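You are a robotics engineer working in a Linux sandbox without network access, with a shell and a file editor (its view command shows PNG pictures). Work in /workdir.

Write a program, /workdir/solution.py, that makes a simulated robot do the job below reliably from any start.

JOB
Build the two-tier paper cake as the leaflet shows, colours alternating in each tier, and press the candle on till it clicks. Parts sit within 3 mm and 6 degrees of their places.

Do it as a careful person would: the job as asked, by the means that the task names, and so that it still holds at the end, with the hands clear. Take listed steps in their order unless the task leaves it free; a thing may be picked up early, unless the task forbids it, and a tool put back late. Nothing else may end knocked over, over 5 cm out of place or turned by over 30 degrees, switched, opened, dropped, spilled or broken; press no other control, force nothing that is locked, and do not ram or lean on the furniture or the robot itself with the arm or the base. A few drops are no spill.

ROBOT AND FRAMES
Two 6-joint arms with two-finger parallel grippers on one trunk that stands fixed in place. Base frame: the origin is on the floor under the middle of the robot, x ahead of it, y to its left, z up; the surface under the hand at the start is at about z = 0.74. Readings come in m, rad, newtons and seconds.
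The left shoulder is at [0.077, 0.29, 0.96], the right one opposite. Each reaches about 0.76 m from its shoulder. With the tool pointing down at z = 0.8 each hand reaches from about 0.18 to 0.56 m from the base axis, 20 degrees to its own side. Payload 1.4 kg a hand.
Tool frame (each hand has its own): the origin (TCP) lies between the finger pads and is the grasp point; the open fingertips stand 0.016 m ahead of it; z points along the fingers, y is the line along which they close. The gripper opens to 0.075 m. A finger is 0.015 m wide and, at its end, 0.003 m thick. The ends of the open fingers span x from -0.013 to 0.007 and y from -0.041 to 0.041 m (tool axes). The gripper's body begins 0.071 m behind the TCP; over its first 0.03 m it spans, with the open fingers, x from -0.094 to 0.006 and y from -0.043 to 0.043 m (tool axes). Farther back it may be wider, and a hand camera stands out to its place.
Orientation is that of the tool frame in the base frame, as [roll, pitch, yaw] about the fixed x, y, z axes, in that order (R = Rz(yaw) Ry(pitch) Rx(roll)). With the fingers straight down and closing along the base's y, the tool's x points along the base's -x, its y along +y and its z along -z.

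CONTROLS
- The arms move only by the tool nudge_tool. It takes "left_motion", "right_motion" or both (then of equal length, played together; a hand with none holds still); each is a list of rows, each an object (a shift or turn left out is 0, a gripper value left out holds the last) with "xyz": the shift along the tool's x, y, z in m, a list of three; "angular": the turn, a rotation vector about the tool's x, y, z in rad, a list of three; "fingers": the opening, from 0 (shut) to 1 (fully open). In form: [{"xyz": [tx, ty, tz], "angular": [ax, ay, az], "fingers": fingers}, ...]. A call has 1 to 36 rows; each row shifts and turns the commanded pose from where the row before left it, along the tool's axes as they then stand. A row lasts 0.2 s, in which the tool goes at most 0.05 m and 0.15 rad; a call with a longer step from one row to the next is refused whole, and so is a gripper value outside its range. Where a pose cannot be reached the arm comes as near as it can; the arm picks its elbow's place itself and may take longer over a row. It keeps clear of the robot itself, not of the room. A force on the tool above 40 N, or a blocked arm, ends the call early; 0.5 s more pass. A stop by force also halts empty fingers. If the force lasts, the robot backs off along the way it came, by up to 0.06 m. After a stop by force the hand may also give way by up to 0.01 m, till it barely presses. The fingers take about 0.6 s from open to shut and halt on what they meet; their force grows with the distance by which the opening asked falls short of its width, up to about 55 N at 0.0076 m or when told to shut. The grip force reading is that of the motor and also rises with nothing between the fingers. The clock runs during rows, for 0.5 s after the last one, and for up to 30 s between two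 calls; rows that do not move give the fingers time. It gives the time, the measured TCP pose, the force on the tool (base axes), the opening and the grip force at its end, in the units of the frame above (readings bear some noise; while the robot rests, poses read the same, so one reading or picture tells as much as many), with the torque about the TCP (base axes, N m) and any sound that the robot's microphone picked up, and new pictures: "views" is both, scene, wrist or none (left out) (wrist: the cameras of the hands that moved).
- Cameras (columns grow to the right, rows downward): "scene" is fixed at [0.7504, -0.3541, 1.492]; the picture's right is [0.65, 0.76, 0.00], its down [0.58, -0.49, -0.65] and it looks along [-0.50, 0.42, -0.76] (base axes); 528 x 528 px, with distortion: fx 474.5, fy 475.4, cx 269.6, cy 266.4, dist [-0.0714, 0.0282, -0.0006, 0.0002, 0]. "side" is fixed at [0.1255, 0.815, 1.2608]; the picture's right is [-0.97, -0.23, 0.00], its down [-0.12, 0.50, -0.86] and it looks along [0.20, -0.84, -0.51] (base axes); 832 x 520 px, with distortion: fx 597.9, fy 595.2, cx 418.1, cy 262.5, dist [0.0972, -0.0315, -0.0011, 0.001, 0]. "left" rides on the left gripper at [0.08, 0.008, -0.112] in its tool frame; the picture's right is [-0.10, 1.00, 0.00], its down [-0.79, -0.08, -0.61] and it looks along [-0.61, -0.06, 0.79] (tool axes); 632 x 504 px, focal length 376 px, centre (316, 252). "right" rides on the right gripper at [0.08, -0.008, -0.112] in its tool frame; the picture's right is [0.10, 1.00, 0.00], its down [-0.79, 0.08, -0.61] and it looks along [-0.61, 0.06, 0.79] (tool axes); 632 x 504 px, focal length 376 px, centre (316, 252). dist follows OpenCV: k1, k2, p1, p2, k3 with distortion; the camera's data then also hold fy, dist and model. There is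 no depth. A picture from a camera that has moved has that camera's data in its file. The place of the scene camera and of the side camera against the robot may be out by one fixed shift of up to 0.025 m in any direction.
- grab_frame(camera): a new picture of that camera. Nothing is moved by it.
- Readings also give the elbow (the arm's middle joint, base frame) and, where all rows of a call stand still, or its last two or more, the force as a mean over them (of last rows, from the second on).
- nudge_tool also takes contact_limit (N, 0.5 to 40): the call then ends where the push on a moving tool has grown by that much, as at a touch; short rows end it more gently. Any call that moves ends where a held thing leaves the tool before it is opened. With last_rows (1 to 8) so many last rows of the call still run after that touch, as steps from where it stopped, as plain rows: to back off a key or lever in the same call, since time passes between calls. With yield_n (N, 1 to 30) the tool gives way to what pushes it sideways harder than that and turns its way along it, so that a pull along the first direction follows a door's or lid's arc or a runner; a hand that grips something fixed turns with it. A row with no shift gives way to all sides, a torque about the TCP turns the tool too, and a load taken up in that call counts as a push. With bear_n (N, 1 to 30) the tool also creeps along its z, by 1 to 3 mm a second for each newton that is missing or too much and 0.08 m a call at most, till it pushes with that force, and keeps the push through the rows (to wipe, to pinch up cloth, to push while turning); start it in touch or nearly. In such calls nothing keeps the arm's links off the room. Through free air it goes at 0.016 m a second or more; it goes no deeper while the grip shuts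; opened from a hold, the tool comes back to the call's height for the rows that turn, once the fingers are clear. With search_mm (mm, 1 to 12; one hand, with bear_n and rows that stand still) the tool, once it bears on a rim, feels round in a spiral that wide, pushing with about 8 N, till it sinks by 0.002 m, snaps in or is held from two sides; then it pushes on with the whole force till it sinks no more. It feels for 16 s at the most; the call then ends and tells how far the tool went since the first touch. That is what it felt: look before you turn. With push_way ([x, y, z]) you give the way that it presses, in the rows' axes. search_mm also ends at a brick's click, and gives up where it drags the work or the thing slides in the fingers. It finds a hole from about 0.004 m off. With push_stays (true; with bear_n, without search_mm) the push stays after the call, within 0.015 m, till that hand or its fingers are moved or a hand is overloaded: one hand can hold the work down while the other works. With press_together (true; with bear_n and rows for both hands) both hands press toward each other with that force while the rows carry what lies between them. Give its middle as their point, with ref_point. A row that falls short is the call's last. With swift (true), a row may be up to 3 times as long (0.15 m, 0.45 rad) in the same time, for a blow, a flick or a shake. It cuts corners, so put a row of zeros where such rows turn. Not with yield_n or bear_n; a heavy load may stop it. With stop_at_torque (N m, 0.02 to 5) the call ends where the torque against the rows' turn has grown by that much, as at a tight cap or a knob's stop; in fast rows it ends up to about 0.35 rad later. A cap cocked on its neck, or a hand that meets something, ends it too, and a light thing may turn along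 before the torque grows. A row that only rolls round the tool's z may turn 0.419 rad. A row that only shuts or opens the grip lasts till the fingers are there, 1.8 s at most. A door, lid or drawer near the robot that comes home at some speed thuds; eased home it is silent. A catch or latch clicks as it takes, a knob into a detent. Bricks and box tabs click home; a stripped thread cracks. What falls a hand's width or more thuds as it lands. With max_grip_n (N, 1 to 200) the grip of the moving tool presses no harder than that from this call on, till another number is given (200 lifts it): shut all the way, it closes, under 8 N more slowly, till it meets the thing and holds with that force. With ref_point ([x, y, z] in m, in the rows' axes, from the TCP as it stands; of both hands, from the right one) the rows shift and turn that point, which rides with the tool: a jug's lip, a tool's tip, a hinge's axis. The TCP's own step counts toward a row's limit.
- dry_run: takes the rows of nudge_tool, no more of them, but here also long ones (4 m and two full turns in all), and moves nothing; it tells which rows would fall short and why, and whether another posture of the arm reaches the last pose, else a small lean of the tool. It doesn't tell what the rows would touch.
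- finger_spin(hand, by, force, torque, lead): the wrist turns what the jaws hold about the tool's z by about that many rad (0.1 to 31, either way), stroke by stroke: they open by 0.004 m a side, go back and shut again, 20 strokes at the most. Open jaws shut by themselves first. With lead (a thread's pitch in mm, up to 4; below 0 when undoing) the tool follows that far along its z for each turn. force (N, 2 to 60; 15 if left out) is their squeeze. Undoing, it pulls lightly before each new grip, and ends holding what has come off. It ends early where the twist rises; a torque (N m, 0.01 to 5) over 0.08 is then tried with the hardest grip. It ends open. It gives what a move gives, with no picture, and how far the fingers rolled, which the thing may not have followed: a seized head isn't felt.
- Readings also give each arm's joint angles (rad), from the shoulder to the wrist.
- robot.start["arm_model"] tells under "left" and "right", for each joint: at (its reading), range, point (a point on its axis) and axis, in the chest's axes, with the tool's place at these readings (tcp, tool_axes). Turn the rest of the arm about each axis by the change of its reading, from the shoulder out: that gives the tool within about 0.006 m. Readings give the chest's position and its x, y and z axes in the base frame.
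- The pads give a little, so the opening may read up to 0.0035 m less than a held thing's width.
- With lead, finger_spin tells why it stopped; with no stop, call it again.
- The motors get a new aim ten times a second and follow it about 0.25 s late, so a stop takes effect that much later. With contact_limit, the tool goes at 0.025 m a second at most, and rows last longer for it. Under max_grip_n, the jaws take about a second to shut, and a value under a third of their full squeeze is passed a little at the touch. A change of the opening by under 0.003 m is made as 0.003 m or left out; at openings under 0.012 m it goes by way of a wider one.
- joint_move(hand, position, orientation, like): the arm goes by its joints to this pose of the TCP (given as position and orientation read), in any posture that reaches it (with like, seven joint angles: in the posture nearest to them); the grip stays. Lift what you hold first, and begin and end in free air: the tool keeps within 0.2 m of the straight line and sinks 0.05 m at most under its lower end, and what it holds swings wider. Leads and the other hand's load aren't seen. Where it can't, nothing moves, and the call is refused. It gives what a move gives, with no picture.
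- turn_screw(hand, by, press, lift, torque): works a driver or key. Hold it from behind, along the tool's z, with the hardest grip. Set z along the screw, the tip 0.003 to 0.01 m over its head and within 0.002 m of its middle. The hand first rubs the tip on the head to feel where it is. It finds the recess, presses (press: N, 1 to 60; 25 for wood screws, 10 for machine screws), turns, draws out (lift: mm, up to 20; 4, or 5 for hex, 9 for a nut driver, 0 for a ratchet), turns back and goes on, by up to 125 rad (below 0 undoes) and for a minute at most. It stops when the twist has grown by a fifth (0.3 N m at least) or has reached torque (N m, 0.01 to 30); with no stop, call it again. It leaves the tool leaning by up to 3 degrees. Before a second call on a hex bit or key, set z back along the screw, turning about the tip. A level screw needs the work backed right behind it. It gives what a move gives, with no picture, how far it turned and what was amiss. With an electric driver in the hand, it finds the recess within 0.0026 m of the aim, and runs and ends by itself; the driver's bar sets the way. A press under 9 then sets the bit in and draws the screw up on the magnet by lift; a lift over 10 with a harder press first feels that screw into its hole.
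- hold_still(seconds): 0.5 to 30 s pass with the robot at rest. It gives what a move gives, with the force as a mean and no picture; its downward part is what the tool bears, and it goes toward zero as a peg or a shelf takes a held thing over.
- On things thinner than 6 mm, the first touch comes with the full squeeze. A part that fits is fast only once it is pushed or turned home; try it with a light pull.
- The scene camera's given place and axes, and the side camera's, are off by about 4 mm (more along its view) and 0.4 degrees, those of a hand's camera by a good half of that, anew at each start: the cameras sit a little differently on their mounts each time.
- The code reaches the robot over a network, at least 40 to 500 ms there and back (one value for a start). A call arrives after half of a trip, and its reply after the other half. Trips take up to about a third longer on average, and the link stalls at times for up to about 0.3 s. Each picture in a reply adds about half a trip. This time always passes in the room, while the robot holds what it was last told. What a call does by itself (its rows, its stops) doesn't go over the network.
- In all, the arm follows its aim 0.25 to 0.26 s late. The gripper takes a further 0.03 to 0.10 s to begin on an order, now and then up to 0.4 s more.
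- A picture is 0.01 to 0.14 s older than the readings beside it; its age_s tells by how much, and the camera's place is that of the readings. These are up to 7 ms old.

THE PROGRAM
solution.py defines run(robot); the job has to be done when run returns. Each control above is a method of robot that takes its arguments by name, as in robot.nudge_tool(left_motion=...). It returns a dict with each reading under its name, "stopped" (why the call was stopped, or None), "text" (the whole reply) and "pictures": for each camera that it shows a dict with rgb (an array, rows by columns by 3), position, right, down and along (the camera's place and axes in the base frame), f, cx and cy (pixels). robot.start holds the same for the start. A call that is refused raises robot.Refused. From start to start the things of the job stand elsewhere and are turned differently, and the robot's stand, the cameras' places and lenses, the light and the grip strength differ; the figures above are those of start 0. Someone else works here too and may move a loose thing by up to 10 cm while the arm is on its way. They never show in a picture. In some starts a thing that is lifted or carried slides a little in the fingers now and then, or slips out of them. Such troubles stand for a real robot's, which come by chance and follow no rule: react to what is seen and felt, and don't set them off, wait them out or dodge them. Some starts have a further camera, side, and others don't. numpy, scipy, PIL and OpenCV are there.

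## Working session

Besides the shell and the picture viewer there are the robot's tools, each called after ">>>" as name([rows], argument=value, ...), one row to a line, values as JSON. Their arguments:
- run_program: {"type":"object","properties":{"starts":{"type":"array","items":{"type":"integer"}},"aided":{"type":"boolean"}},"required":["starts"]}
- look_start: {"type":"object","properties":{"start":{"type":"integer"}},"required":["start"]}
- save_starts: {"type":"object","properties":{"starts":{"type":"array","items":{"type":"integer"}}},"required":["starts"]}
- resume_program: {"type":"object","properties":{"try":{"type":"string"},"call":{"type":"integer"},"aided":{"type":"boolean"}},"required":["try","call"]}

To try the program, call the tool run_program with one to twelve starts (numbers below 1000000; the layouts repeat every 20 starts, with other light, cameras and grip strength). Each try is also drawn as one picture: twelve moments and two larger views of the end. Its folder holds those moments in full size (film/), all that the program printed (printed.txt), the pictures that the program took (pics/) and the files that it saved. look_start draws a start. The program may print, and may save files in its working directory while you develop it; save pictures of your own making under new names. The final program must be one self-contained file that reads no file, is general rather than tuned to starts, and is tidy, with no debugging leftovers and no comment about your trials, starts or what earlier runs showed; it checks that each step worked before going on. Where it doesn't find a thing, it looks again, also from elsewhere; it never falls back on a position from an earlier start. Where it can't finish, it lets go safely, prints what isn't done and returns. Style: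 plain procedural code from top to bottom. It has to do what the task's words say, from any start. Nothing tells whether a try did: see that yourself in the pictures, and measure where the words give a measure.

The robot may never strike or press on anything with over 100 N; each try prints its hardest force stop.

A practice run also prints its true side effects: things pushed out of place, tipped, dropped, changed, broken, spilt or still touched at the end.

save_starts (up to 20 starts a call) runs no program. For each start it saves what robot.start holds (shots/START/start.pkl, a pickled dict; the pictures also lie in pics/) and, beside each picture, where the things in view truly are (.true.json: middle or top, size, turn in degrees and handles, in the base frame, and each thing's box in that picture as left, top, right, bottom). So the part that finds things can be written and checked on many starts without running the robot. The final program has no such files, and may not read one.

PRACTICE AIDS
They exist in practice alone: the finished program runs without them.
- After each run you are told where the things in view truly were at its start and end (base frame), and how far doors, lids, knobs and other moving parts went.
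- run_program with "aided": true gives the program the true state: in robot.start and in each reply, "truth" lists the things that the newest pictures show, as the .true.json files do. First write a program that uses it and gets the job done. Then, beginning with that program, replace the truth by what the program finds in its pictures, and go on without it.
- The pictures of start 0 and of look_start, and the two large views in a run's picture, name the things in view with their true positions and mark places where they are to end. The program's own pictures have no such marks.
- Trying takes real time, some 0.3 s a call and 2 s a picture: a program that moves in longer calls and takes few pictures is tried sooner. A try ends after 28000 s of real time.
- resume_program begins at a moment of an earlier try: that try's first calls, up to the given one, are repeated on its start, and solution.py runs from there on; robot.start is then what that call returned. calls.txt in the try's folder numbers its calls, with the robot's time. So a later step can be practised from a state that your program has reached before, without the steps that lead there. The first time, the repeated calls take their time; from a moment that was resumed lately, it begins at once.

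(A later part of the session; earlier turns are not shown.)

```bash
cd /workdir; grep -E "PLAN|PICK|SEATED|!!|dry" runs/009_start10/trace.txt | cut -c1-200 | awk 'NR<8 || NR>22'; echo; tail -32 runs/009_start10/trace.txt | head -20| cut -c1-220
```

```text
  13   42.2 PLAN left pink#2 seat 0 lean 0 spin 0 cost 0.01 cpu 2.1
  23   63.5 PICK True gap 19.2 8.3
  47  100.6 SEATED 2:1.1/1.2 misfits []
  48  100.6 PLAN left pink#1 seat 270 lean 0 spin 45 cost 0.01 cpu 1.5
  57  119.8 PICK True gap 18.7 12.1
  70  145.4 SEATED 1:0.7/1.2 2:0.7/1.0 misfits []
  71  145.4 PLAN left pink#4 seat 180 lean 0 spin 180 cost 0.02 cpu 1.0
 215  416.8 PICK True gap 19.0 12.2
 230  444.9 SEATED 1:1.0/0.4 2:1.6/2.0 3:0.6/1.7 4:1.6/0.9 5:1.4/0.7 6:0.8/1.0 7:1.6/3.4 8:0.6/0.3 misfits []
 232  452.6 dry ow 6, 7, 8, 9, 10 (row 6: joint 6 at its end (1 is at the shoulder); short by 0.044 m and 0.349 rad; another posture of the arm reaches the last pose)
 232  452.6 PLAN right board#9 seat 0 lean -18 spin 315 cost 0.81 cpu 0.6
 244  478.2 PICK True gap 20.6 7.4
 256  508.6 SEATED 1:0.9/0.3 2:1.4/1.8 3:0.3/1.7 4:1.7/0.9 5:1.5/0.8 6:0.8/1.0 7:2.0/3.1 8:0.7/0.7 9:0.4/0.3 misfits []
 259  521.2 PLAN left yellow#12 seat 30 lean 0 spin 300 cost 0.01 cpu 2.1
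 270  545.0 PICK True gap 18.9 9.1
 287  574.9 SEATED 1:0.9/0.2 2:1.6/1.8 3:0.1/1.7 4:1.8/0.8 5:1.4/0.9 6:0.9/0.9 7:2.0/3.2 8:0.8/0.8 9:0.8/0.1 12:0.9/3.9 misfits []
 288  574.9 PLAN left yellow#10 seat 150 lean 0 spin 270 cost 0.05 cpu 1.3
 300  599.8 PICK True gap 18.9 8.6
 320  638.5 SEATED 1:0.9/0.3 2:1.6/1.8 3:0.1/1.7 4:2.0/0.8 5:1.5/0.9 6:0.9/0.8 7:1.8/3.2 8:0.7/0.9 9:0.7/0.1 10:1.6/3.4 12:6.7/6.0 misfits [12]
 322  647.8 PLAN right yellow#11 seat 270 lean -9 spin 30 cost 0.25 cpu 0.7
 330  664.5 PICK True gap 19.0 7.7
 350  701.6 SEATED 1:0.9/0.3 2:1.7/1.9 3:0.1/1.7 4:2.0/0.8 5:1.5/1.0 6:0.9/0.8 7:2.0/3.1 8:0.8/1.0 9:0.9/0.5 10:2.0/4.8 11:1.3/1.3 12:2.6/7.5 misfits [10, 12]
 352  711.5 PLAN left white#15 seat 330 lean 0 spin 45 cost 0.05 cpu 1.7
 356  725.1 PICK False gap 34.8 0.2
 356  725.1 SEATED 1:0.9/0.3 2:1.7/1.9 3:0.1/1.7 4:2.0/0.8 5:1.5/1.0 6:0.9/0.8 7:2.0/3.1 8:0.8/1.0 9:0.9/0.5 10:2.0/4.8 11:1.3/1.3 12:2.6/7.5 misfits [10, 12]
 362  746.4 PLAN left white#15 seat 90 lean 0 spin 270 cost 0.02 cpu 1.8
 376  774.8 PICK True gap 18.9 9.4
 398  812.8 SEATED 1:0.8/0.4 2:1.7/1.8 3:0.1/1.9 4:2.1/0.8 5:1.6/0.9 6:0.8/0.9 7:2.0/3.1 8:0.8/0.9 9:1.1/0.2 10:2.4/5.9 11:1.4/1.0 12:2.8/7.9 15:1.7/3.9 misfits [10, 12]
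 400  820.3 PLAN right white#14 seat 210 lean 0 spin 90 cost 0.37 cpu 1.1
 409  840.5 PICK True gap 19.0 7.3
 423  869.2 SEATED 1:0.8/0.4 2:1.7/1.8 3:0.1/1.9 4:2.0/0.8 5:1.6/0.9 6:0.8/0.9 7:1.8/2.9 8:0.7/0.9 9:1.1/0.2 10:2.5/4.4 11:1.4/0.7 12:3.0/7.8 14:3.5/6.0 15:1.7/5.0 misfits [12, 14, 15]
 424  869.2 PLAN right white#13 seat 330 lean -9 spin 315 cost 0.92 cpu 0.6
 432  886.3 PICK True gap 18.5 12.4
 456  926.7 SEATED 1:0.8/0.4 2:1.6/1.8 3:0.1/1.9 4:2.0/0.8 5:1.6/1.0 6:0.8/0.9 7:1.8/2.8 8:0.8/0.9 9:1.1/0.1 10:2.7/2.4 11:3.2/3.2 12:1.9/4.9 13:0.8/2.0 14:1.6/1.7 15:2.5/5.1 misfits [10, 11, 12, 15]
 457  926.7 dry row 5, 6, 7, 8, 9 (row 5: joint 6 at its end (1 is at the shoulder); short by 0.032 m and 0.419 rad; another posture of the arm reaches the last pose)
 457  926.7 PLAN right candle#16 seat 0 lean -9 spin 330 cost 0.52 cpu 0.7
 468  950.0 PICK True gap 14.5 9.1

 456  926.7 SEATED 1:0.8/0.4 2:1.6/1.8 3:0.1/1.9 4:2.0/0.8 5:1.6/1.0 6:0.8/0.9 7:1.8/2.8 8:0.8/0.9 9:1.1/0.1 10:2.7/2.4 11:3.2/3.2 12:1.9/4.9 13:0.8/2.0 14:1.6/1.7 15:2.5/5.1 misfits [10, 11, 12, 15]
 457  926.7 dry row 5, 6, 7, 8, 9 (row 5: joint 6 at its end (1 is at the shoulder); short by 0.032 m and 0.419 rad; another posture of the arm reaches the last pose)
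 457  926.7 PLAN right candle#16 seat 0 lean -9 spin 330 cost 0.52 cpu 0.7
 458  933.8 travel right [ 444. -104.  819.] [ 1.8  0.2  0.1 -0.2 -0.  -0.3] q [0.4  0.94 1.12 1.13 1.45 0.88]
 459  933.8 look right 0:0.55 8:0.74 16:0.71 
 460  936.7 glide z794 [ 0.3  0.5  0.5 -0.  -0.2  0.2] F [1.0, 0.9, -0.2] gap 31.6
 461  936.7 look right 0:0.44? 16:0.74 
 462  939.6 glide z769 [ 0.9 -0.9  3.   0.1 -0.4  0. ] F [-1.7, 0.2, 1.2] gap 31.6
 463  939.6 look right 0:0.32? 16:0.74 
 466  944.7 settle True 3 [-0.4 -0.2 -0.2 -0.   0.2  0.1]
 468  950.0 glide z789 [-0.2  0.5 -3.5 -0.1  0.3  0. ] F [0.7, 0.6, -0.8] gap 14.5
 468  950.0 PICK True gap 14.5 9.1
 470  962.5 travel right [387.  70. 900.] [-0.4 -2.1 -6.7 -0.4  0.6 -0.3] q [ 1.03  0.85  0.98  1.22  1.72 -1.9 ]
 471  962.5 look right 0:0.64 1:0.65 2:0.77 3:0.78 5:0.68 6:0.70 7:0.75 8:0.56 9:0.57 11:0.69 12:0.79 13:0.69 14:0.62 15:0.70 16:0.72 held [-1.8  0.1 23.1] [ 44.3 165.8   2.8]
 472  964.7 glide z892 [ 0.6  0.4 -2.1  0.   0.4  0.3] F [0.2, -0.7, -0.5] gap 14.5
 479  975.3 settle False 7 [ 1.  -1.5 -0.1 -0.1 -0.1 -0.1]
 480  975.3 look right 0:0.60 1:0.63 2:0.76 3:0.79 5:0.69 6:0.71 7:0.72 8:0.49 9:0.55 11:0.71 12:0.79 13:0.71 15:0.69 16:0.71 held [-1.7  0.1 23. ] [ 44.3 165.8   2.9]
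 481  977.7 settle True 1 [-0.  -0.3 -0.   0.3 -0.  -0.1]
 482  977.7 look right 0:0.62 1:0.61 2:0.77 3:0.78 5:0.71 6:0.71 7:0.74 8:0.51 9:0.57 11:0.70 12:0.78 13:0.71 15:0.69 16:0.72 held [-1.7  0.1 22.8] [ 44.3 165.8   2.9]
 483  981.5 glide z879 [ 1.4  1.1  6.4  0.5 -0.4 -0.2] F [1.2, 0.6, 2.6] gap 14.5
```

```bash
cd /workdir; grep -E "PLAN|PICK|SEATED|!!|dry" runs/009_start4/trace.txt | cut -c1-200
```

```text
  27   80.4 PLAN left pink#2 seat 0 lean 0 spin 345 cost 0.01 cpu 2.0
  37  102.3 PICK True gap 18.7 12.6
  71  151.1 SEATED 2:2.7/2.3 misfits [2]
  72  151.1 PLAN left pink#1 seat 270 lean 0 spin 45 cost 0.01 cpu 1.6
  81  168.8 PICK True gap 18.7 11.7
  96  196.4 SEATED 1:1.2/1.4 2:0.4/0.5 misfits []
  97  196.4 PLAN left pink#3 seat 180 lean 0 spin 180 cost 0.02 cpu 1.0
 105  214.6 PICK True gap 19.1 12.4
 106  214.6 !! nudge_tool stopped in row 6 (left hand): the held thing left the tool; the commanded pose is now the measured one ['stopped in row 6 (left hand): the held thing left the tool; the comma
 122  246.0 SEATED 1:0.7/0.9 2:0.4/0.5 3:1.4/0.7 misfits []
 123  246.0 PLAN left pink#4 seat 90 lean 0 spin 285 cost 0.03 cpu 0.6
 137  272.9 PICK True gap 18.5 13.4
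 153  301.2 SEATED 1:0.4/0.5 2:0.6/0.4 3:1.4/0.8 4:0.7/3.6 misfits []
 154  301.2 PLAN left brown#6 seat 135 lean 0 spin 180 cost 0.01 cpu 2.0
 162  319.1 PICK True gap 18.9 13.2
 176  343.0 SEATED 1:0.3/0.5 2:0.7/0.5 3:1.4/0.9 4:0.5/4.9 6:1.0/2.1 misfits [4]
 177  343.0 PLAN left brown#7 seat 315 lean 0 spin 30 cost 0.02 cpu 1.6
 185  360.8 PICK True gap 19.1 15.0
 204  392.7 SEATED 1:8.1/11.5 2:10.3/11.9 3:317.9/15.9 4:9.3/13.2 6:10.0/12.3 7:7.9/11.7 misfits [1, 2, 3, 4, 6, 7]
 205  392.7 PLAN left brown#5 seat 225 lean 0 spin 135 cost 0.02 cpu 1.1
 213  408.9 PICK True gap 18.7 10.9
 227  432.4 SEATED 1:11.7/16.0 2:14.1/16.0 3:314.2/20.3 4:13.1/16.8 5:19.8/25.3 6:13.7/16.4 7:11.4/16.0 misfits [1, 2, 3, 4, 5, 6, 7]
 228  432.4 PLAN left brown#8 seat 45 lean 0 spin 270 cost 0.03 cpu 0.5
 241  457.8 PICK True gap 19.1 12.9
 254  481.6 SEATED 1:10.0/13.4 2:12.2/13.8 3:316.0/16.1 4:11.3/14.8 5:22.8/26.9 6:11.6/14.7 7:10.2/12.8 8:12.1/13.9 misfits [1, 2, 3, 4, 5, 6, 7, 8]
 256  488.8 PLAN right board#9 seat 0 lean -9 spin 15 cost 0.23 cpu 0.6
 268  511.8 PICK True gap 20.3 14.8
 294  560.1 SEATED 1:9.8/13.1 2:12.0/13.6 3:316.2/15.9 4:11.6/14.1 5:23.0/27.1 6:11.4/14.5 7:9.4/12.6 8:14.2/16.1 9:0.8/0.4 misfits [1, 2, 3, 4, 5, 6, 7, 8]
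 297  573.0 PLAN left yellow#10 seat 30 lean 0 spin 315 cost 0.00 cpu 2.2
 306  593.6 PICK True gap 18.7 10.5
 333  639.7 SEATED 1:10.1/13.3 2:12.5/13.7 3:316.0/16.2 4:16.0/15.3 5:22.8/26.8 6:11.6/14.8 7:9.9/12.7 8:13.6/15.8 9:0.8/0.1 10:1.8/2.3 misfits [1, 2, 3, 4, 5, 6, 7, 8]
 334  639.7 dry d would fall short: row 3 (row 3: the arm would meet the robot's body; short by 0.024 m and 0.0 rad; another posture of the arm reaches the last pose)
 335  639.7 dry nd would fall short: row 2 (row 2: the arm would meet the robot's body; short by 0.02 m and 0.0 rad; another posture of the arm reaches the last pose)
 336  639.7 dry d would fall short: row 2 (row 2: the arm would meet the robot's body; short by 0.011 m and 0.0 rad; another posture of the arm reaches the last pose)
 337  639.7 dry d would fall short: row 3 (row 3: the arm would meet the robot's body; short by 0.025 m and 0.0 rad; another posture of the arm reaches the last pose)
 338  639.7 dry d would fall short: row 3 (row 3: the arm would meet the robot's body; short by 0.023 m and 0.0 rad; another posture of the arm reaches the last pose)
 339  639.7 PLAN left yellow#12 seat 150 lean -9 spin 300 cost 0.27 cpu 1.3
 348  659.4 PICK True gap 18.7 11.4
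 361  684.6 SEATED 1:9.9/13.1 2:12.4/13.6 3:316.2/15.9 4:12.5/14.3 5:23.3/26.9 6:11.5/14.4 7:9.7/12.5 8:13.2/15.3 9:0.7/0.2 10:0.6/2.5 12:1.2/1.5 misfits [1, 2, 3, 4, 5, 6, 7, 8]
 363  693.8 PLAN right yellow#11 seat 270 lean 0 spin 60 cost 0.05 cpu 0.6
 375  716.1 PICK True gap 18.7 11.9
 394  749.5 SEATED 1:9.9/13.2 2:12.4/13.7 3:316.1/16.0 4:11.7/14.4 5:23.2/26.9 6:11.6/14.5 7:9.7/11.3 8:13.2/15.2 9:0.7/0.1 10:0.5/2.3 11:1.1/0.7 12:1.8/3.1 misfits [1, 2, 3, 4, 5, 6, 7, 8]
 395  749.5 dry ow 6, 7, 8, 9, 10 (row 6: joint 6 at its end (1 is at the shoulder); short by 0.065 m and 0.559 rad; another posture of the arm reaches the last pose)
 395  749.5 PLAN right white#15 seat 210 lean 0 spin 330 cost 0.06 cpu 1.7
 398  760.2 PICK False gap 34.7 0.1
 398  760.2 SEATED 1:9.9/13.2 2:12.4/13.7 3:316.1/16.0 4:11.7/14.4 5:23.2/26.9 6:11.6/14.5 7:9.7/11.3 8:13.2/15.2 9:0.7/0.1 10:0.5/2.3 11:1.1/0.7 12:1.8/3.1 misfits [1, 2, 3, 4, 5, 6, 7, 8]
 401  764.2 dry : row 2, 3, 5, 6, 7, 8, 9 (row 2: the arm would meet the robot's body; short by 0.039 m and 0.0 rad; another posture of the arm reaches the last pose)
 402  764.2 dry  row 3, 4, 6, 7, 8, 9, 10 (row 3: the arm would meet the robot's body; short by 0.066 m and 0.0 rad; another posture of the arm reaches the last pose)
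 403  764.2 dry ort: row 2, 5, 6, 7, 8, 9 (row 2: the arm would meet the robot's body; short by 0.008 m and 0.0 rad; another posture of the arm reaches the last pose)
 404  764.2 dry  row 3, 4, 6, 7, 8, 9, 10 (row 3: the arm would meet the robot's body; short by 0.065 m and 0.0 rad; another posture of the arm reaches the last pose)
 405  764.2 dry row 5, 6, 7, 8, 9 (row 5: joint 6 at its end (1 is at the shoulder); short by 0.032 m and 0.262 rad; another posture of the arm reaches the last pose)
 405  764.2 PLAN right white#15 seat 210 lean -9 spin 345 cost 0.45 cpu 1.8
 412  779.3 PICK False gap 35.6 0.1
 412  779.3 SEATED 1:9.9/13.2 2:12.4/13.7 3:316.1/16.0 4:11.7/14.5 5:23.2/26.9 6:11.6/14.5 7:9.7/11.3 8:13.2/15.2 9:0.6/0.1 10:0.5/2.5 11:1.2/0.5 12:1.8/3.1 misfits [1, 2, 3, 4, 5, 6, 7, 8]
 415  783.7 dry  row 3, 4, 6, 7, 8, 9, 10 (row 3: the arm would meet the robot's body; short by 0.042 m and 0.0 rad; another posture of the arm reaches the last pose)
 416  783.7 dry ow 3, 4, 6, 7, 8, 9, 10 (row 3: the arm would meet the robot's body; short by 0.066 m and 0.017 rad; another posture of the arm reaches the last pose)
 417  783.7 dry rt: row 3, 6, 7, 8, 9, 10 (row 3: the arm would meet the robot's body; short by 0.017 m and 0.0 rad; another posture of the arm reaches the last pose)
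 418  783.7 dry  row 3, 4, 6, 7, 8, 9, 10 (row 3: the arm would meet the robot's body; short by 0.064 m and 0.0 rad; another posture of the arm reaches the last pose)
 419  783.7 dry row 5, 6, 7, 8, 9 (row 5: joint 6 at its end (1 is at the shoulder); short by 0.033 m and 0.279 rad; another posture of the arm reaches the last pose)
 419  783.7 PLAN right white#15 seat 210 lean -9 spin 345 cost 0.45 cpu 2.0
 424  797.6 PICK False gap 35.6 0.0
 424  797.6 SEATED 1:9.9/13.2 2:12.4/13.7 3:316.1/16.0 4:11.7/14.5 5:23.2/26.9 6:11.7/14.5 7:9.7/11.3 8:13.2/15.2 9:0.7/0.1 10:0.5/2.5 11:1.2/0.5 12:1.8/3.1 misfits [1, 2, 3, 4, 5, 6, 7, 8]
 427  801.5 dry : row 2, 3, 5, 6, 7, 8, 9 (row 2: the arm would meet the robot's body; short by 0.042 m and 0.0 rad; another posture of the arm reaches the last pose)
 428  801.5 dry ow 3, 4, 6, 7, 8, 9, 10 (row 3: the arm would meet the robot's body; short by 0.067 m and 0.017 rad; another posture of the arm reaches the last pose)
 429  801.5 dry ort: row 2, 5, 6, 7, 8, 9 (row 2: the arm would meet the robot's body; short by 0.023 m and 0.0 rad; another posture of the arm reaches the last pose)
 430  801.5 dry  row 3, 4, 6, 7, 8, 9, 10 (row 3: the arm would meet the robot's body; short by 0.066 m and 0.0 rad; another posture of the arm reaches the last pose)
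 431  801.5 dry row 5, 6, 7, 8, 9 (row 5: joint 6 at its end (1 is at the shoulder); short by 0.033 m and 0.297 rad; another posture of the arm reaches the last pose)
 431  801.5 PLAN right white#15 seat 210 lean -9 spin 345 cost 0.44 cpu 1.8
 436  814.2 PICK False gap 34.7 0.0
 436  814.2 SEATED 1:9.9/13.2 2:12.4/13.7 3:316.1/16.0 4:11.7/14.5 5:23.2/26.9 6:11.7/14.5 7:9.7/11.3 8:13.2/15.2 9:0.6/0.1 10:0.5/2.5 11:1.3/0.5 12:1.8/3.1 misfits [1, 2, 3, 4, 5, 6, 7, 8]
 439  817.9 dry : row 2, 3, 5, 6, 7, 8, 9 (row 2: the arm would meet the robot's body; short by 0.042 m and 0.0 rad; another posture of the arm reaches the last pose)
 440  817.9 dry 3, 4, 5, 6, 7, 8, 9, 10 (row 3: the arm would meet the robot's body; short by 0.067 m and 0.017 rad; another posture of the arm reaches the last pose)
 441  817.9 dry ort: row 2, 5, 6, 7, 8, 9 (row 2: the arm would meet the robot's body; short by 0.024 m and 0.0 rad; another posture of the arm reaches the last pose)
 442  817.9 dry  row 3, 4, 6, 7, 8, 9, 10 (row 3: the arm would meet the robot's body; short by 0.066 m and 0.0 rad; another posture of the arm reaches the last pose)
 443  817.9 dry row 5, 6, 7, 8, 9 (row 5: joint 6 at its end (1 is at the shoulder); short by 0.033 m and 0.297 rad; another posture of the arm reaches the last pose)
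 443  817.9 PLAN right white#15 seat 210 lean -9 spin 345 cost 0.44 cpu 1.8
 448  830.7 PICK False gap 35.6 0.0
 448  830.7 SEATED 1:9.9/13.2 2:12.4/13.7 3:316.1/16.0 4:11.7/14.5 5:23.2/26.9 6:11.7/14.5 7:9.7/11.3 8:13.1/15.2 9:0.6/0.1 10:0.5/2.5 11:1.4/0.6 12:1.8/3.1 misfits [1, 2, 3, 4, 5, 6, 7, 8]
 451  834.3 dry : row 2, 3, 5, 6, 7, 8, 9 (row 2: the arm would meet the robot's body; short by 0.043 m and 0.0 rad; another posture of the arm reaches the last pose)
 452  834.3 dry 3, 4, 5, 6, 7, 8, 9, 10 (row 3: the arm would meet the robot's body; short by 0.067 m and 0.017 rad; another posture of the arm reaches the last pose)
 453  834.3 dry ort: row 2, 5, 6, 7, 8, 9 (row 2: the arm would meet the robot's body; short by 0.026 m and 0.0 rad; another posture of the arm reaches the last pose)
 454  834.3 dry  row 3, 4, 6, 7, 8, 9, 10 (row 3: the arm would meet the robot's body; short by 0.066 m and 0.0 rad; another posture of the arm reaches the last pose)
 455  834.3 dry row 5, 6, 7, 8, 9 (row 5: joint 6 at its end (1 is at the shoulder); short by 0.034 m and 0.297 rad; another posture of the arm reaches the last pose)
 455  834.3 PLAN right white#15 seat 210 lean -9 spin 345 cost 0.45 cpu 1.8
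 460  847.2 PICK False gap 35.6 0.0
 460  847.2 SEATED 1:9.9/13.2 2:12.4/13.7 3:316.1/16.0 4:11.7/14.5 5:23.2/26.9 6:11.7/14.5 7:9.7/11.3 8:13.1/15.2 9:0.6/0.2 10:0.5/2.5 11:1.4/0.8 12:1.8/3.1 misfits [1, 2, 3, 4, 5, 6, 7, 8]
 463  851.1 dry : row 2, 3, 5, 6, 7, 8, 9 (row 2: the arm would meet the robot's body; short by 0.044 m and 0.0 rad; another posture of the arm reaches the last pose)
 464  851.1 dry 3, 4, 5, 6, 7, 8, 9, 10 (row 3: the arm would meet the robot's body; short by 0.067 m and 0.017 rad; another posture of the arm reaches the last pose)
 465  851.1 dry ort: row 2, 5, 6, 7, 8, 9 (row 2: the arm would meet the robot's body; short by 0.027 m and 0.0 rad; another posture of the arm reaches the last pose)
 466  851.1 dry ow 3, 4, 6, 7, 8, 9, 10 (row 3: the arm would meet the robot's body; short by 0.065 m and 0.017 rad; another posture of the arm reaches the last pose)
 467  851.1 dry row 5, 6, 7, 8, 9 (row 5: joint 6 at its end (1 is at the shoulder); short by 0.034 m and 0.279 rad; another posture of the arm reaches the last pose)
 467  851.1 PLAN right white#15 seat 210 lean -9 spin 345 cost 0.45 cpu 1.9
 472  864.0 PICK False gap 35.6 0.0
 472  864.0 SEATED 1:9.9/13.2 2:12.4/13.7 3:316.1/16.0 4:11.7/14.5 5:23.2/26.9 6:11.7/14.5 7:9.7/11.3 8:13.1/15.2 9:0.6/0.2 10:0.5/2.5 11:1.5/0.9 12:1.8/3.1 misfits [1, 2, 3, 4, 5, 6, 7, 8]
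 475  867.6 dry : row 2, 3, 5, 6, 7, 8, 9 (row 2: the arm would meet the robot's body; short by 0.044 m and 0.0 rad; another posture of the arm reaches the last pose)
 476  867.6 dry 3, 4, 5, 6, 7, 8, 9, 10 (row 3: the arm would meet the robot's body; short by 0.067 m and 0.017 rad; another posture of the arm reaches the last pose)
 477  867.6 dry ort: row 2, 5, 6, 7, 8, 9 (row 2: the arm would meet the robot's body; short by 0.027 m and 0.0 rad; another posture of the arm reaches the last pose)
 478  867.6 dry ow 3, 4, 6, 7, 8, 9, 10 (row 3: the arm would meet the robot's body; short by 0.065 m and 0.017 rad; another posture of the arm reaches the last pose)
 479  867.6 dry row 5, 6, 7, 8, 9 (row 5: joint 6 at its end (1 is at the shoulder); short by 0.034 m and 0.297 rad; another posture of the arm reaches the last pose)
 479  867.6 PLAN right white#15 seat 210 lean -9 spin 345 cost 0.44 cpu 1.8
 484  880.3 PICK False gap 34.7 0.0
 484  880.3 SEATED 1:9.9/13.3 2:12.4/13.7 3:316.1/16.0 4:11.7/14.5 5:23.2/26.9 6:11.7/14.5 7:9.7/11.3 8:13.1/15.2 9:0.6/0.2 10:0.5/2.5 11:1.5/0.9 12:1.8/3.1 misfits [1, 2, 3, 4, 5, 6, 7, 8]
 487  884.0 dry : row 2, 3, 5, 6, 7, 8, 9 (row 2: the arm would meet the robot's body; short by 0.044 m and 0.0 rad; another posture of the arm reaches the last pose)
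 488  884.0 dry 3, 4, 5, 6, 7, 8, 9, 10 (row 3: the arm would meet the robot's body; short by 0.067 m and 0.017 rad; another posture of the arm reaches the last pose)
 489  884.0 dry ort: row 2, 5, 6, 7, 8, 9 (row 2: the arm would meet the robot's body; short by 0.026 m and 0.0 rad; another posture of the arm reaches the last pose)
 490  884.0 dry ow 3, 4, 6, 7, 8, 9, 10 (row 3: the arm would meet the robot's body; short by 0.065 m and 0.017 rad; another posture of the arm reaches the last pose)
 491  884.0 dry row 5, 6, 7, 8, 9 (row 5: joint 6 at its end (1 is at the shoulder); short by 0.034 m and 0.297 rad; another posture of the arm reaches the last pose)
 491  884.0 PLAN right white#15 seat 210 lean -9 spin 345 cost 0.44 cpu 1.8
 496  896.8 PICK False gap 34.7 0.1
 496  896.8 SEATED 1:9.9/13.3 2:12.4/13.7 3:316.2/16.0 4:11.7/14.5 5:23.2/26.9 6:11.7/14.5 7:9.7/11.3 8:13.1/15.2 9:0.6/0.2 10:0.5/2.5 11:1.5/1.0 12:1.8/3.1 misfits [1, 2, 3, 4, 5, 6, 7, 8]
 499  900.4 dry : row 2, 3, 5, 6, 7, 8, 9 (row 2: the arm would meet the robot's body; short by 0.042 m and 0.0 rad; another posture of the arm reaches the last pose)
 500  900.4 dry w 3, 4, 5, 6, 7, 8, 9, 10 (row 3: the arm would meet the robot's body; short by 0.066 m and 0.0 rad; another posture of the arm reaches the last pose)
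 501  900.4 dry ort: row 2, 5, 6, 7, 8, 9 (row 2: the arm would meet the robot's body; short by 0.024 m and 0.0 rad; another posture of the arm reaches the last pose)
 502  900.4 dry  row 3, 4, 6, 7, 8, 9, 10 (row 3: the arm would meet the robot's body; short by 0.065 m and 0.0 rad; another posture of the arm reaches the last pose)
 503  900.4 dry row 5, 6, 7, 8, 9 (row 5: joint 6 at its end (1 is at the shoulder); short by 0.034 m and 0.279 rad; another posture of the arm reaches the last pose)
 503  900.4 PLAN right white#15 seat 210 lean -9 spin 345 cost 0.44 cpu 1.8
 508  913.2 PICK False gap 34.7 0.1
 508  913.2 SEATED 1:9.9/13.3 2:12.4/13.7 3:316.2/16.0 4:11.7/14.5 5:23.2/26.9 6:11.7/14.5 7:9.7/11.3 8:13.1/15.2 9:0.6/0.2 10:0.5/2.5 11:1.5/1.1 12:1.8/3.1 misfits [1, 2, 3, 4, 5, 6, 7, 8]
 511  917.0 dry : row 2, 3, 5, 6, 7, 8, 9 (row 2: the arm would meet the robot's body; short by 0.042 m and 0.0 rad; another posture of the arm reaches the last pose)
 512  917.0 dry w 3, 4, 5, 6, 7, 8, 9, 10 (row 3: the arm would meet the robot's body; short by 0.066 m and 0.0 rad; another posture of the arm reaches the last pose)
 513  917.0 dry ort: row 2, 5, 6, 7, 8, 9 (row 2: the arm would meet the robot's body; short by 0.024 m and 0.0 rad; another posture of the arm reaches the last pose)
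 514  917.0 dry  row 3, 4, 6, 7, 8, 9, 10 (row 3: the arm would meet the robot's body; short by 0.065 m and 0.0 rad; another posture of the arm reaches the last pose)
 515  917.0 dry row 5, 6, 7, 8, 9 (row 5: joint 6 at its end (1 is at the shoulder); short by 0.034 m and 0.297 rad; another posture of the arm reaches the last pose)
 515  917.0 PLAN right white#15 seat 210 lean -9 spin 345 cost 0.44 cpu 1.8
 520  930.0 PICK False gap 34.7 0.1
 520  930.0 SEATED 1:9.9/13.3 2:12.4/13.7 3:316.2/16.0 4:11.7/14.5 5:23.2/26.9 6:11.7/14.5 7:9.7/11.3 8:13.1/15.2 9:0.6/0.2 10:0.5/2.5 11:1.6/1.2 12:1.8/3.1 misfits [1, 2, 3, 4, 5, 6, 7, 8]
 523  933.6 PLAN right white#13 seat 330 lean 0 spin 0 cost 0.11 cpu 1.9
 531  950.6 PICK True gap 18.7 11.2
 546  975.5 SEATED 1:9.9/13.3 2:12.4/13.6 3:316.2/16.0 4:11.7/14.4 5:23.2/26.9 6:11.6/14.5 7:9.7/12.0 8:13.1/15.1 9:0.6/0.1 10:0.6/2.8 11:1.1/0.7 12:1.7/3.2 13:1.0/2.0 misfits [1, 2, 3, 4, 5, 6, 7, 8]
 547  975.5 PLAN right candle#16 seat 0 lean 0 spin 30 cost 0.10 cpu 0.7
 555  994.6 PICK True gap 14.2 12.2
```

View /workdir/runs/009_start10/film.png

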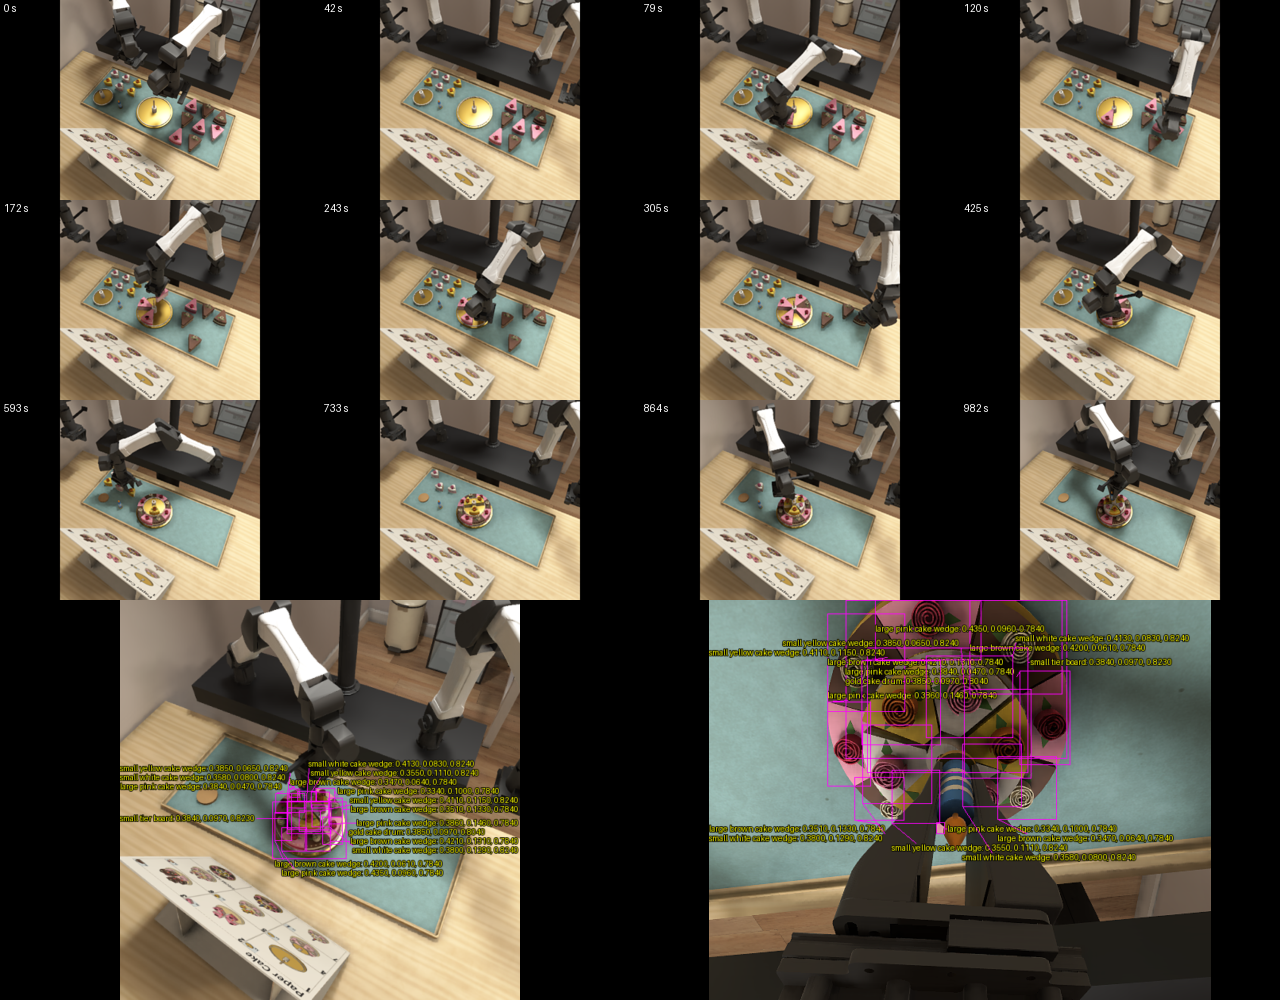

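```bash
cd /workdir; t(){ awk -v a=$2 -v b=$3 '$1>=a && $1<=b' runs/$1/trace.txt | cut -c1-${4:-170}; }; t 009_start10 300 320; echo; t 009_start4 37 71; echo; t 009_start4 105 110 260;  t 009_start4 402 412
```

```text
 300  599.8 glide z815 [ 0.2  0.9 -4.5  0.6  0.4  0.1] F [-0.5, 0.9, 0.5] gap 18.9
 300  599.8 PICK True gap 18.9 8.6
 302  611.3 travel left [352.  99. 911.] [-0.8 -1.   0.7 -0.   0.2 -0.4] q [0.46 0.22 1.84 1.   1.55 1.5 ]
 303  611.3 look left 0:0.65 1:0.84 2:0.78 4:0.76 5:0.70 6:0.69 7:0.63 8:0.73 9:0.76 10:0.59 12:0.63 held [ -0.8 -36.2  50.2] [-127.7 -126.7    0.8]
 304  614.1 glide z889 [-0.2  0.5 -0.2  0.2  0.1 -0.1] F [0.1, 0.0, 0.1] gap 18.9
 305  614.1 look left 0:0.63 1:0.83 2:0.78 4:0.76 5:0.70 6:0.69 8:0.74 9:0.76 10:0.59 12:0.65 held [ -0.8 -36.3  50.2] [-127.7 -126.7    0.8]
 305  614.1 settle True 0 [-0.1  1.1 -0.2  0.1  0.1 -0.3]
 306  616.9 glide z869 [ 0.1 -0.1  0.1  0.1  0.1  0. ] F [1.0, -0.7, 0.2] gap 18.9
 307  619.0 glide z861 [ 0.7 -0.3 -0.2 -0.  -0.1  0.1] F [0.6, -0.6, 0.6] gap 18.9
 308  619.0 look left 0:0.55 1:0.79 2:0.70 3:0.70 4:0.73 5:0.67 6:0.64 8:0.76 9:0.73 10:0.65 12:0.56 held [ -1.4 -40.3  45.7] [-121.5 -127.8  -14.3]
 315  630.6 settle False 7 [-0.1  0.1  0.4  0.1 -0.6 -0.5]
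 316  632.7 glide z851 [ 0.3 -1.4  2.2 -0.2 -0.3 -0.2] F [0.5, -1.9, -0.5] gap 18.9
 317  632.7 look left 1:0.79 2:0.75 4:0.74 5:0.70 6:0.57 8:0.75 9:0.57 10:0.64 12:0.56 held [ -1.4 -40.4  46.1] [-121.1 -128.   -14.6]
 319  638.5 glide z903 [-0.4 -0.8 -0.  -0.1 -0.1 -0.2] F [0.2, 0.0, -0.8] gap 31.8
 320  638.5 look left 1:0.83 2:0.78 3:0.75 4:0.77 5:0.70 6:0.63 7:0.62 8:0.75 9:0.67 10:0.69 12:0.63 
 320  638.5 SEATED 1:0.9/0.3 2:1.6/1.8 3:0.1/1.7 4:2.0/0.8 5:1.5/0.9 6:0.9/0.8 7:1.8/3.2 8:0.7/0.9 9:0.7/0.1 10:1.6/3.4 12:6.7/6.0 misfits [12]

  37  102.3 glide z824 [-0.7  0.1 -3.4 -0.   0.   0. ] F [1.3, -0.5, -1.0] gap 18.7
  37  102.3 PICK True gap 18.7 12.6
  38  106.1 travel left [420.  76. 876.] [-0.9 -0.8  1.3  0.   0.1 -0.1] q [0.52 0.78 1.14 1.2  1.55 0.22]
  39  106.1 look left 0:0.77 2:0.79 9:0.83 16:0.75 held [ 68.6 -18.8  54.6] [ -23.3 -177.9   -4.3]
  40  108.4 glide z858 [ 0.   0.9 -0.7  0.1 -0.1  0.1] F [1.2, -0.6, -0.4] gap 18.7
  41  108.4 look left 0:0.76 2:0.79 16:0.74 held [ 68.6 -18.8  54.6] [ -23.3 -177.9   -4.4]
  41  108.4 settle True 0 [ 0.2  0.8 -0.7  0.1 -0.2  0.1]
  42  111.1 glide z831 [0.6 1.  0.  0.1 0.  0.1] F [-0.2, -0.5, -0.8] gap 18.7
  43  113.4 glide z823 [ 1.8  0.8  1.9 -0.2 -0.5  0.5] F [0.0, 0.1, 0.6] gap 18.7
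  44  113.4 look left 0:0.73 2:0.78 16:0.72 held [ 68.3 -18.9  54.8] [ -23.4 -178.2   -4.5]
  50  122.4 settle True 6 [ 0.4  0.3  1.2 -0.4 -0.1  0.2]
  51  124.7 glide z811 [-1.1  1.3  5.4 -0.2 -0.1  0.2] F [-1.5, 0.3, 1.6] gap 18.7
  52  124.7 look left 0:0.72 2:0.77 16:0.69 held [ 68.5 -19.   54.5] [ -23.4 -178.    -4.7]
  53  127.1 glide z823 [-1.7  1.7 -3.1  0.4  0.2 -0. ] F [0.5, 0.5, -0.3] gap 18.7
  54  127.1 look left 0:0.72 2:0.78 16:0.71 held [ 68.5 -19.2  54.3] [ -23.4 -177.9   -5. ]
  57  131.9 settle True 3 [-0.2 -0.   1.6  0.1  0.1 -0.1]
  58  134.1 glide z811 [ 0.   0.9  5.4 -0.1 -0.1  0. ] F [-1.2, 0.2, 2.1] gap 18.7
  59  134.1 look left 0:0.71 2:0.78 16:0.68 held [ 68.7 -19.2  53.9] [ -23.3 -177.6   -5.1]
  60  136.4 glide z823 [-0.4  1.1 -1.8  0.3  0.1  0. ] F [1.2, -0.4, 0.4] gap 18.7
  61  136.4 look left 0:0.72 2:0.79 16:0.71 held [ 68.7 -19.3  53.9] [ -23.3 -177.6   -5.2]
  66  144.1 settle True 5 [ 0.6  0.2 -1.9 -0.  -0.1  0.1]
  67  146.1 glide z811 [ 0.1  0.2  5.4 -0.1 -0.3  0.1] F [0.8, 0.4, 3.7] gap 18.7
  68  146.1 look left 0:0.72 2:0.77 16:0.71 held [ 68.8 -19.5  53.5] [ -23.3 -177.4   -5.4]
  70  151.1 glide z867 [ 0.9  0.  -1.4 -0.1 -0.   0.1] F [1.7, -1.1, 0.6] gap 31.9
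  71  151.1 look left 0:0.75 2:0.81 16:0.75 
  71  151.1 SEATED 2:2.7/2.3 misfits [2]

 105  214.6 glide z823 [ 0.4  0.1  1.2 -0.  -0.1 -0.1] F [-0.2, -0.7, -1.3] gap 19.1
 105  214.6 PICK True gap 19.1 12.4
 106  214.6 !! nudge_tool stopped in row 6 (left hand): the held thing left the tool; the commanded pose is now the measured one ['stopped in row 6 (left hand): the held thing left the tool; the commanded pose is now the measured one']
 107  217.6 travel left [260.  82. 875.] [ 55.2 325.1  31.3   0.6  -0.6  -0.5] q [-0.37  0.22  1.87  1.02  1.56 -0.41]
 108  217.6 look left 0:0.83 3:0.02? 4:0.77 5:0.76 6:0.75 7:0.72 8:0.82 held [-67.5   0.4  58.4] [-180.    -1.     0.5]
 110  228.6 glide z861 [ 1.3 -2.  -1.1 -0.2  0.3  0.2] F [0.9, -0.1, 0.4] gap 0.0
 402  764.2 dry  row 3, 4, 6, 7, 8, 9, 10 (row 3: the arm would meet the robot's body; short by 0.066 m and 0.0 rad; another posture of the arm reaches the last pose)
 403  764.2 dry ort: row 2, 5, 6, 7, 8, 9 (row 2: the arm would meet the robot's body; short by 0.008 m and 0.0 rad; another posture of the arm reaches the last pose)
 404  764.2 dry  row 3, 4, 6, 7, 8, 9, 10 (row 3: the arm would meet the robot's body; short by 0.065 m and 0.0 rad; another posture of the arm reaches the last pose)
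 405  764.2 dry row 5, 6, 7, 8, 9 (row 5: joint 6 at its end (1 is at the shoulder); short by 0.032 m and 0.262 rad; another posture of the arm reaches the last pose)
 405  764.2 PLAN right white#15 seat 210 lean -9 spin 345 cost 0.45 cpu 1.8
 406  771.0 travel right [ 209. -249.  845.] [-0.7 -1.  -1.5 -0.3  0.2  0.5] q [ 0.26 -0.04  2.48  0.79  1.51  0.45]
 407  771.0 look right 13:0.81 14:0.80 15:0.67 
 408  773.8 glide z813 [ 1.  -0.5 -0.5 -0.3  0.2 -0.2] F [1.0, 0.6, -0.3] gap 35.6
 409  773.8 look right 13:0.76 14:0.65 15:0.57 16:0.73 
 410  776.0 glide z796 [-1.  -1.2 -0.8 -0.2  0.3 -0.2] F [-0.9, 1.1, -0.9] gap 35.6
 411  776.0 look right 13:0.76 16:0.73 
 412  779.3 glide z845 [ 2.9  0.4  0.4  0.2 -0.7 -0. ] F [0.2, -0.1, 0.4] gap 35.6
 412  779.3 PICK False gap 35.6 0.1
 412  779.3 SEATED 1:9.9/13.2 2:12.4/13.7 3:316.1/16.0 4:11.7/14.5 5:23.2/26.9 6:11.6/14.5 7:9.7/11.3 8:13.2/15.2 9:0.6/0.1 10:0.5/2.5 11:1.2/0.5 12:1.8/3.1 misfits [1, 2
```

```bash
cd /workdir; cat > dev/m.py <<'E'
import sys,cv2,numpy as np,glob
# m.py run n1 n2 ... : montage of overlays
r=sys.argv[1];ims=[]
for n in sys.argv[2:]:
    im=cv2.imread(f'/workdir/runs/{r}/v{int(n):04d}.jpg')[:800,130:1134]
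    im=cv2.resize(im,None,fx=.66,fy=.66,interpolation=cv2.INTER_AREA);cv2.putText(im,n,(5,20),0,.7,(0,0,255),2);ims.append(im)
c=2 if len(ims)<5 else 3
while len(ims)%c: ims.append(ims[0]*0)
cv2.imwrite('/workdir/tmp/m.png',np.vstack([np.hstack(ims[i:i+c]) for i in range(0,len(ims),c)]))
E
python3 dev/m.py 009_start4 52 71 108 411; cp tmp/m.png tmp/m1.png; python3 dev/m.py 009_start10 305 308 317 320
```

```text
(no output)
```

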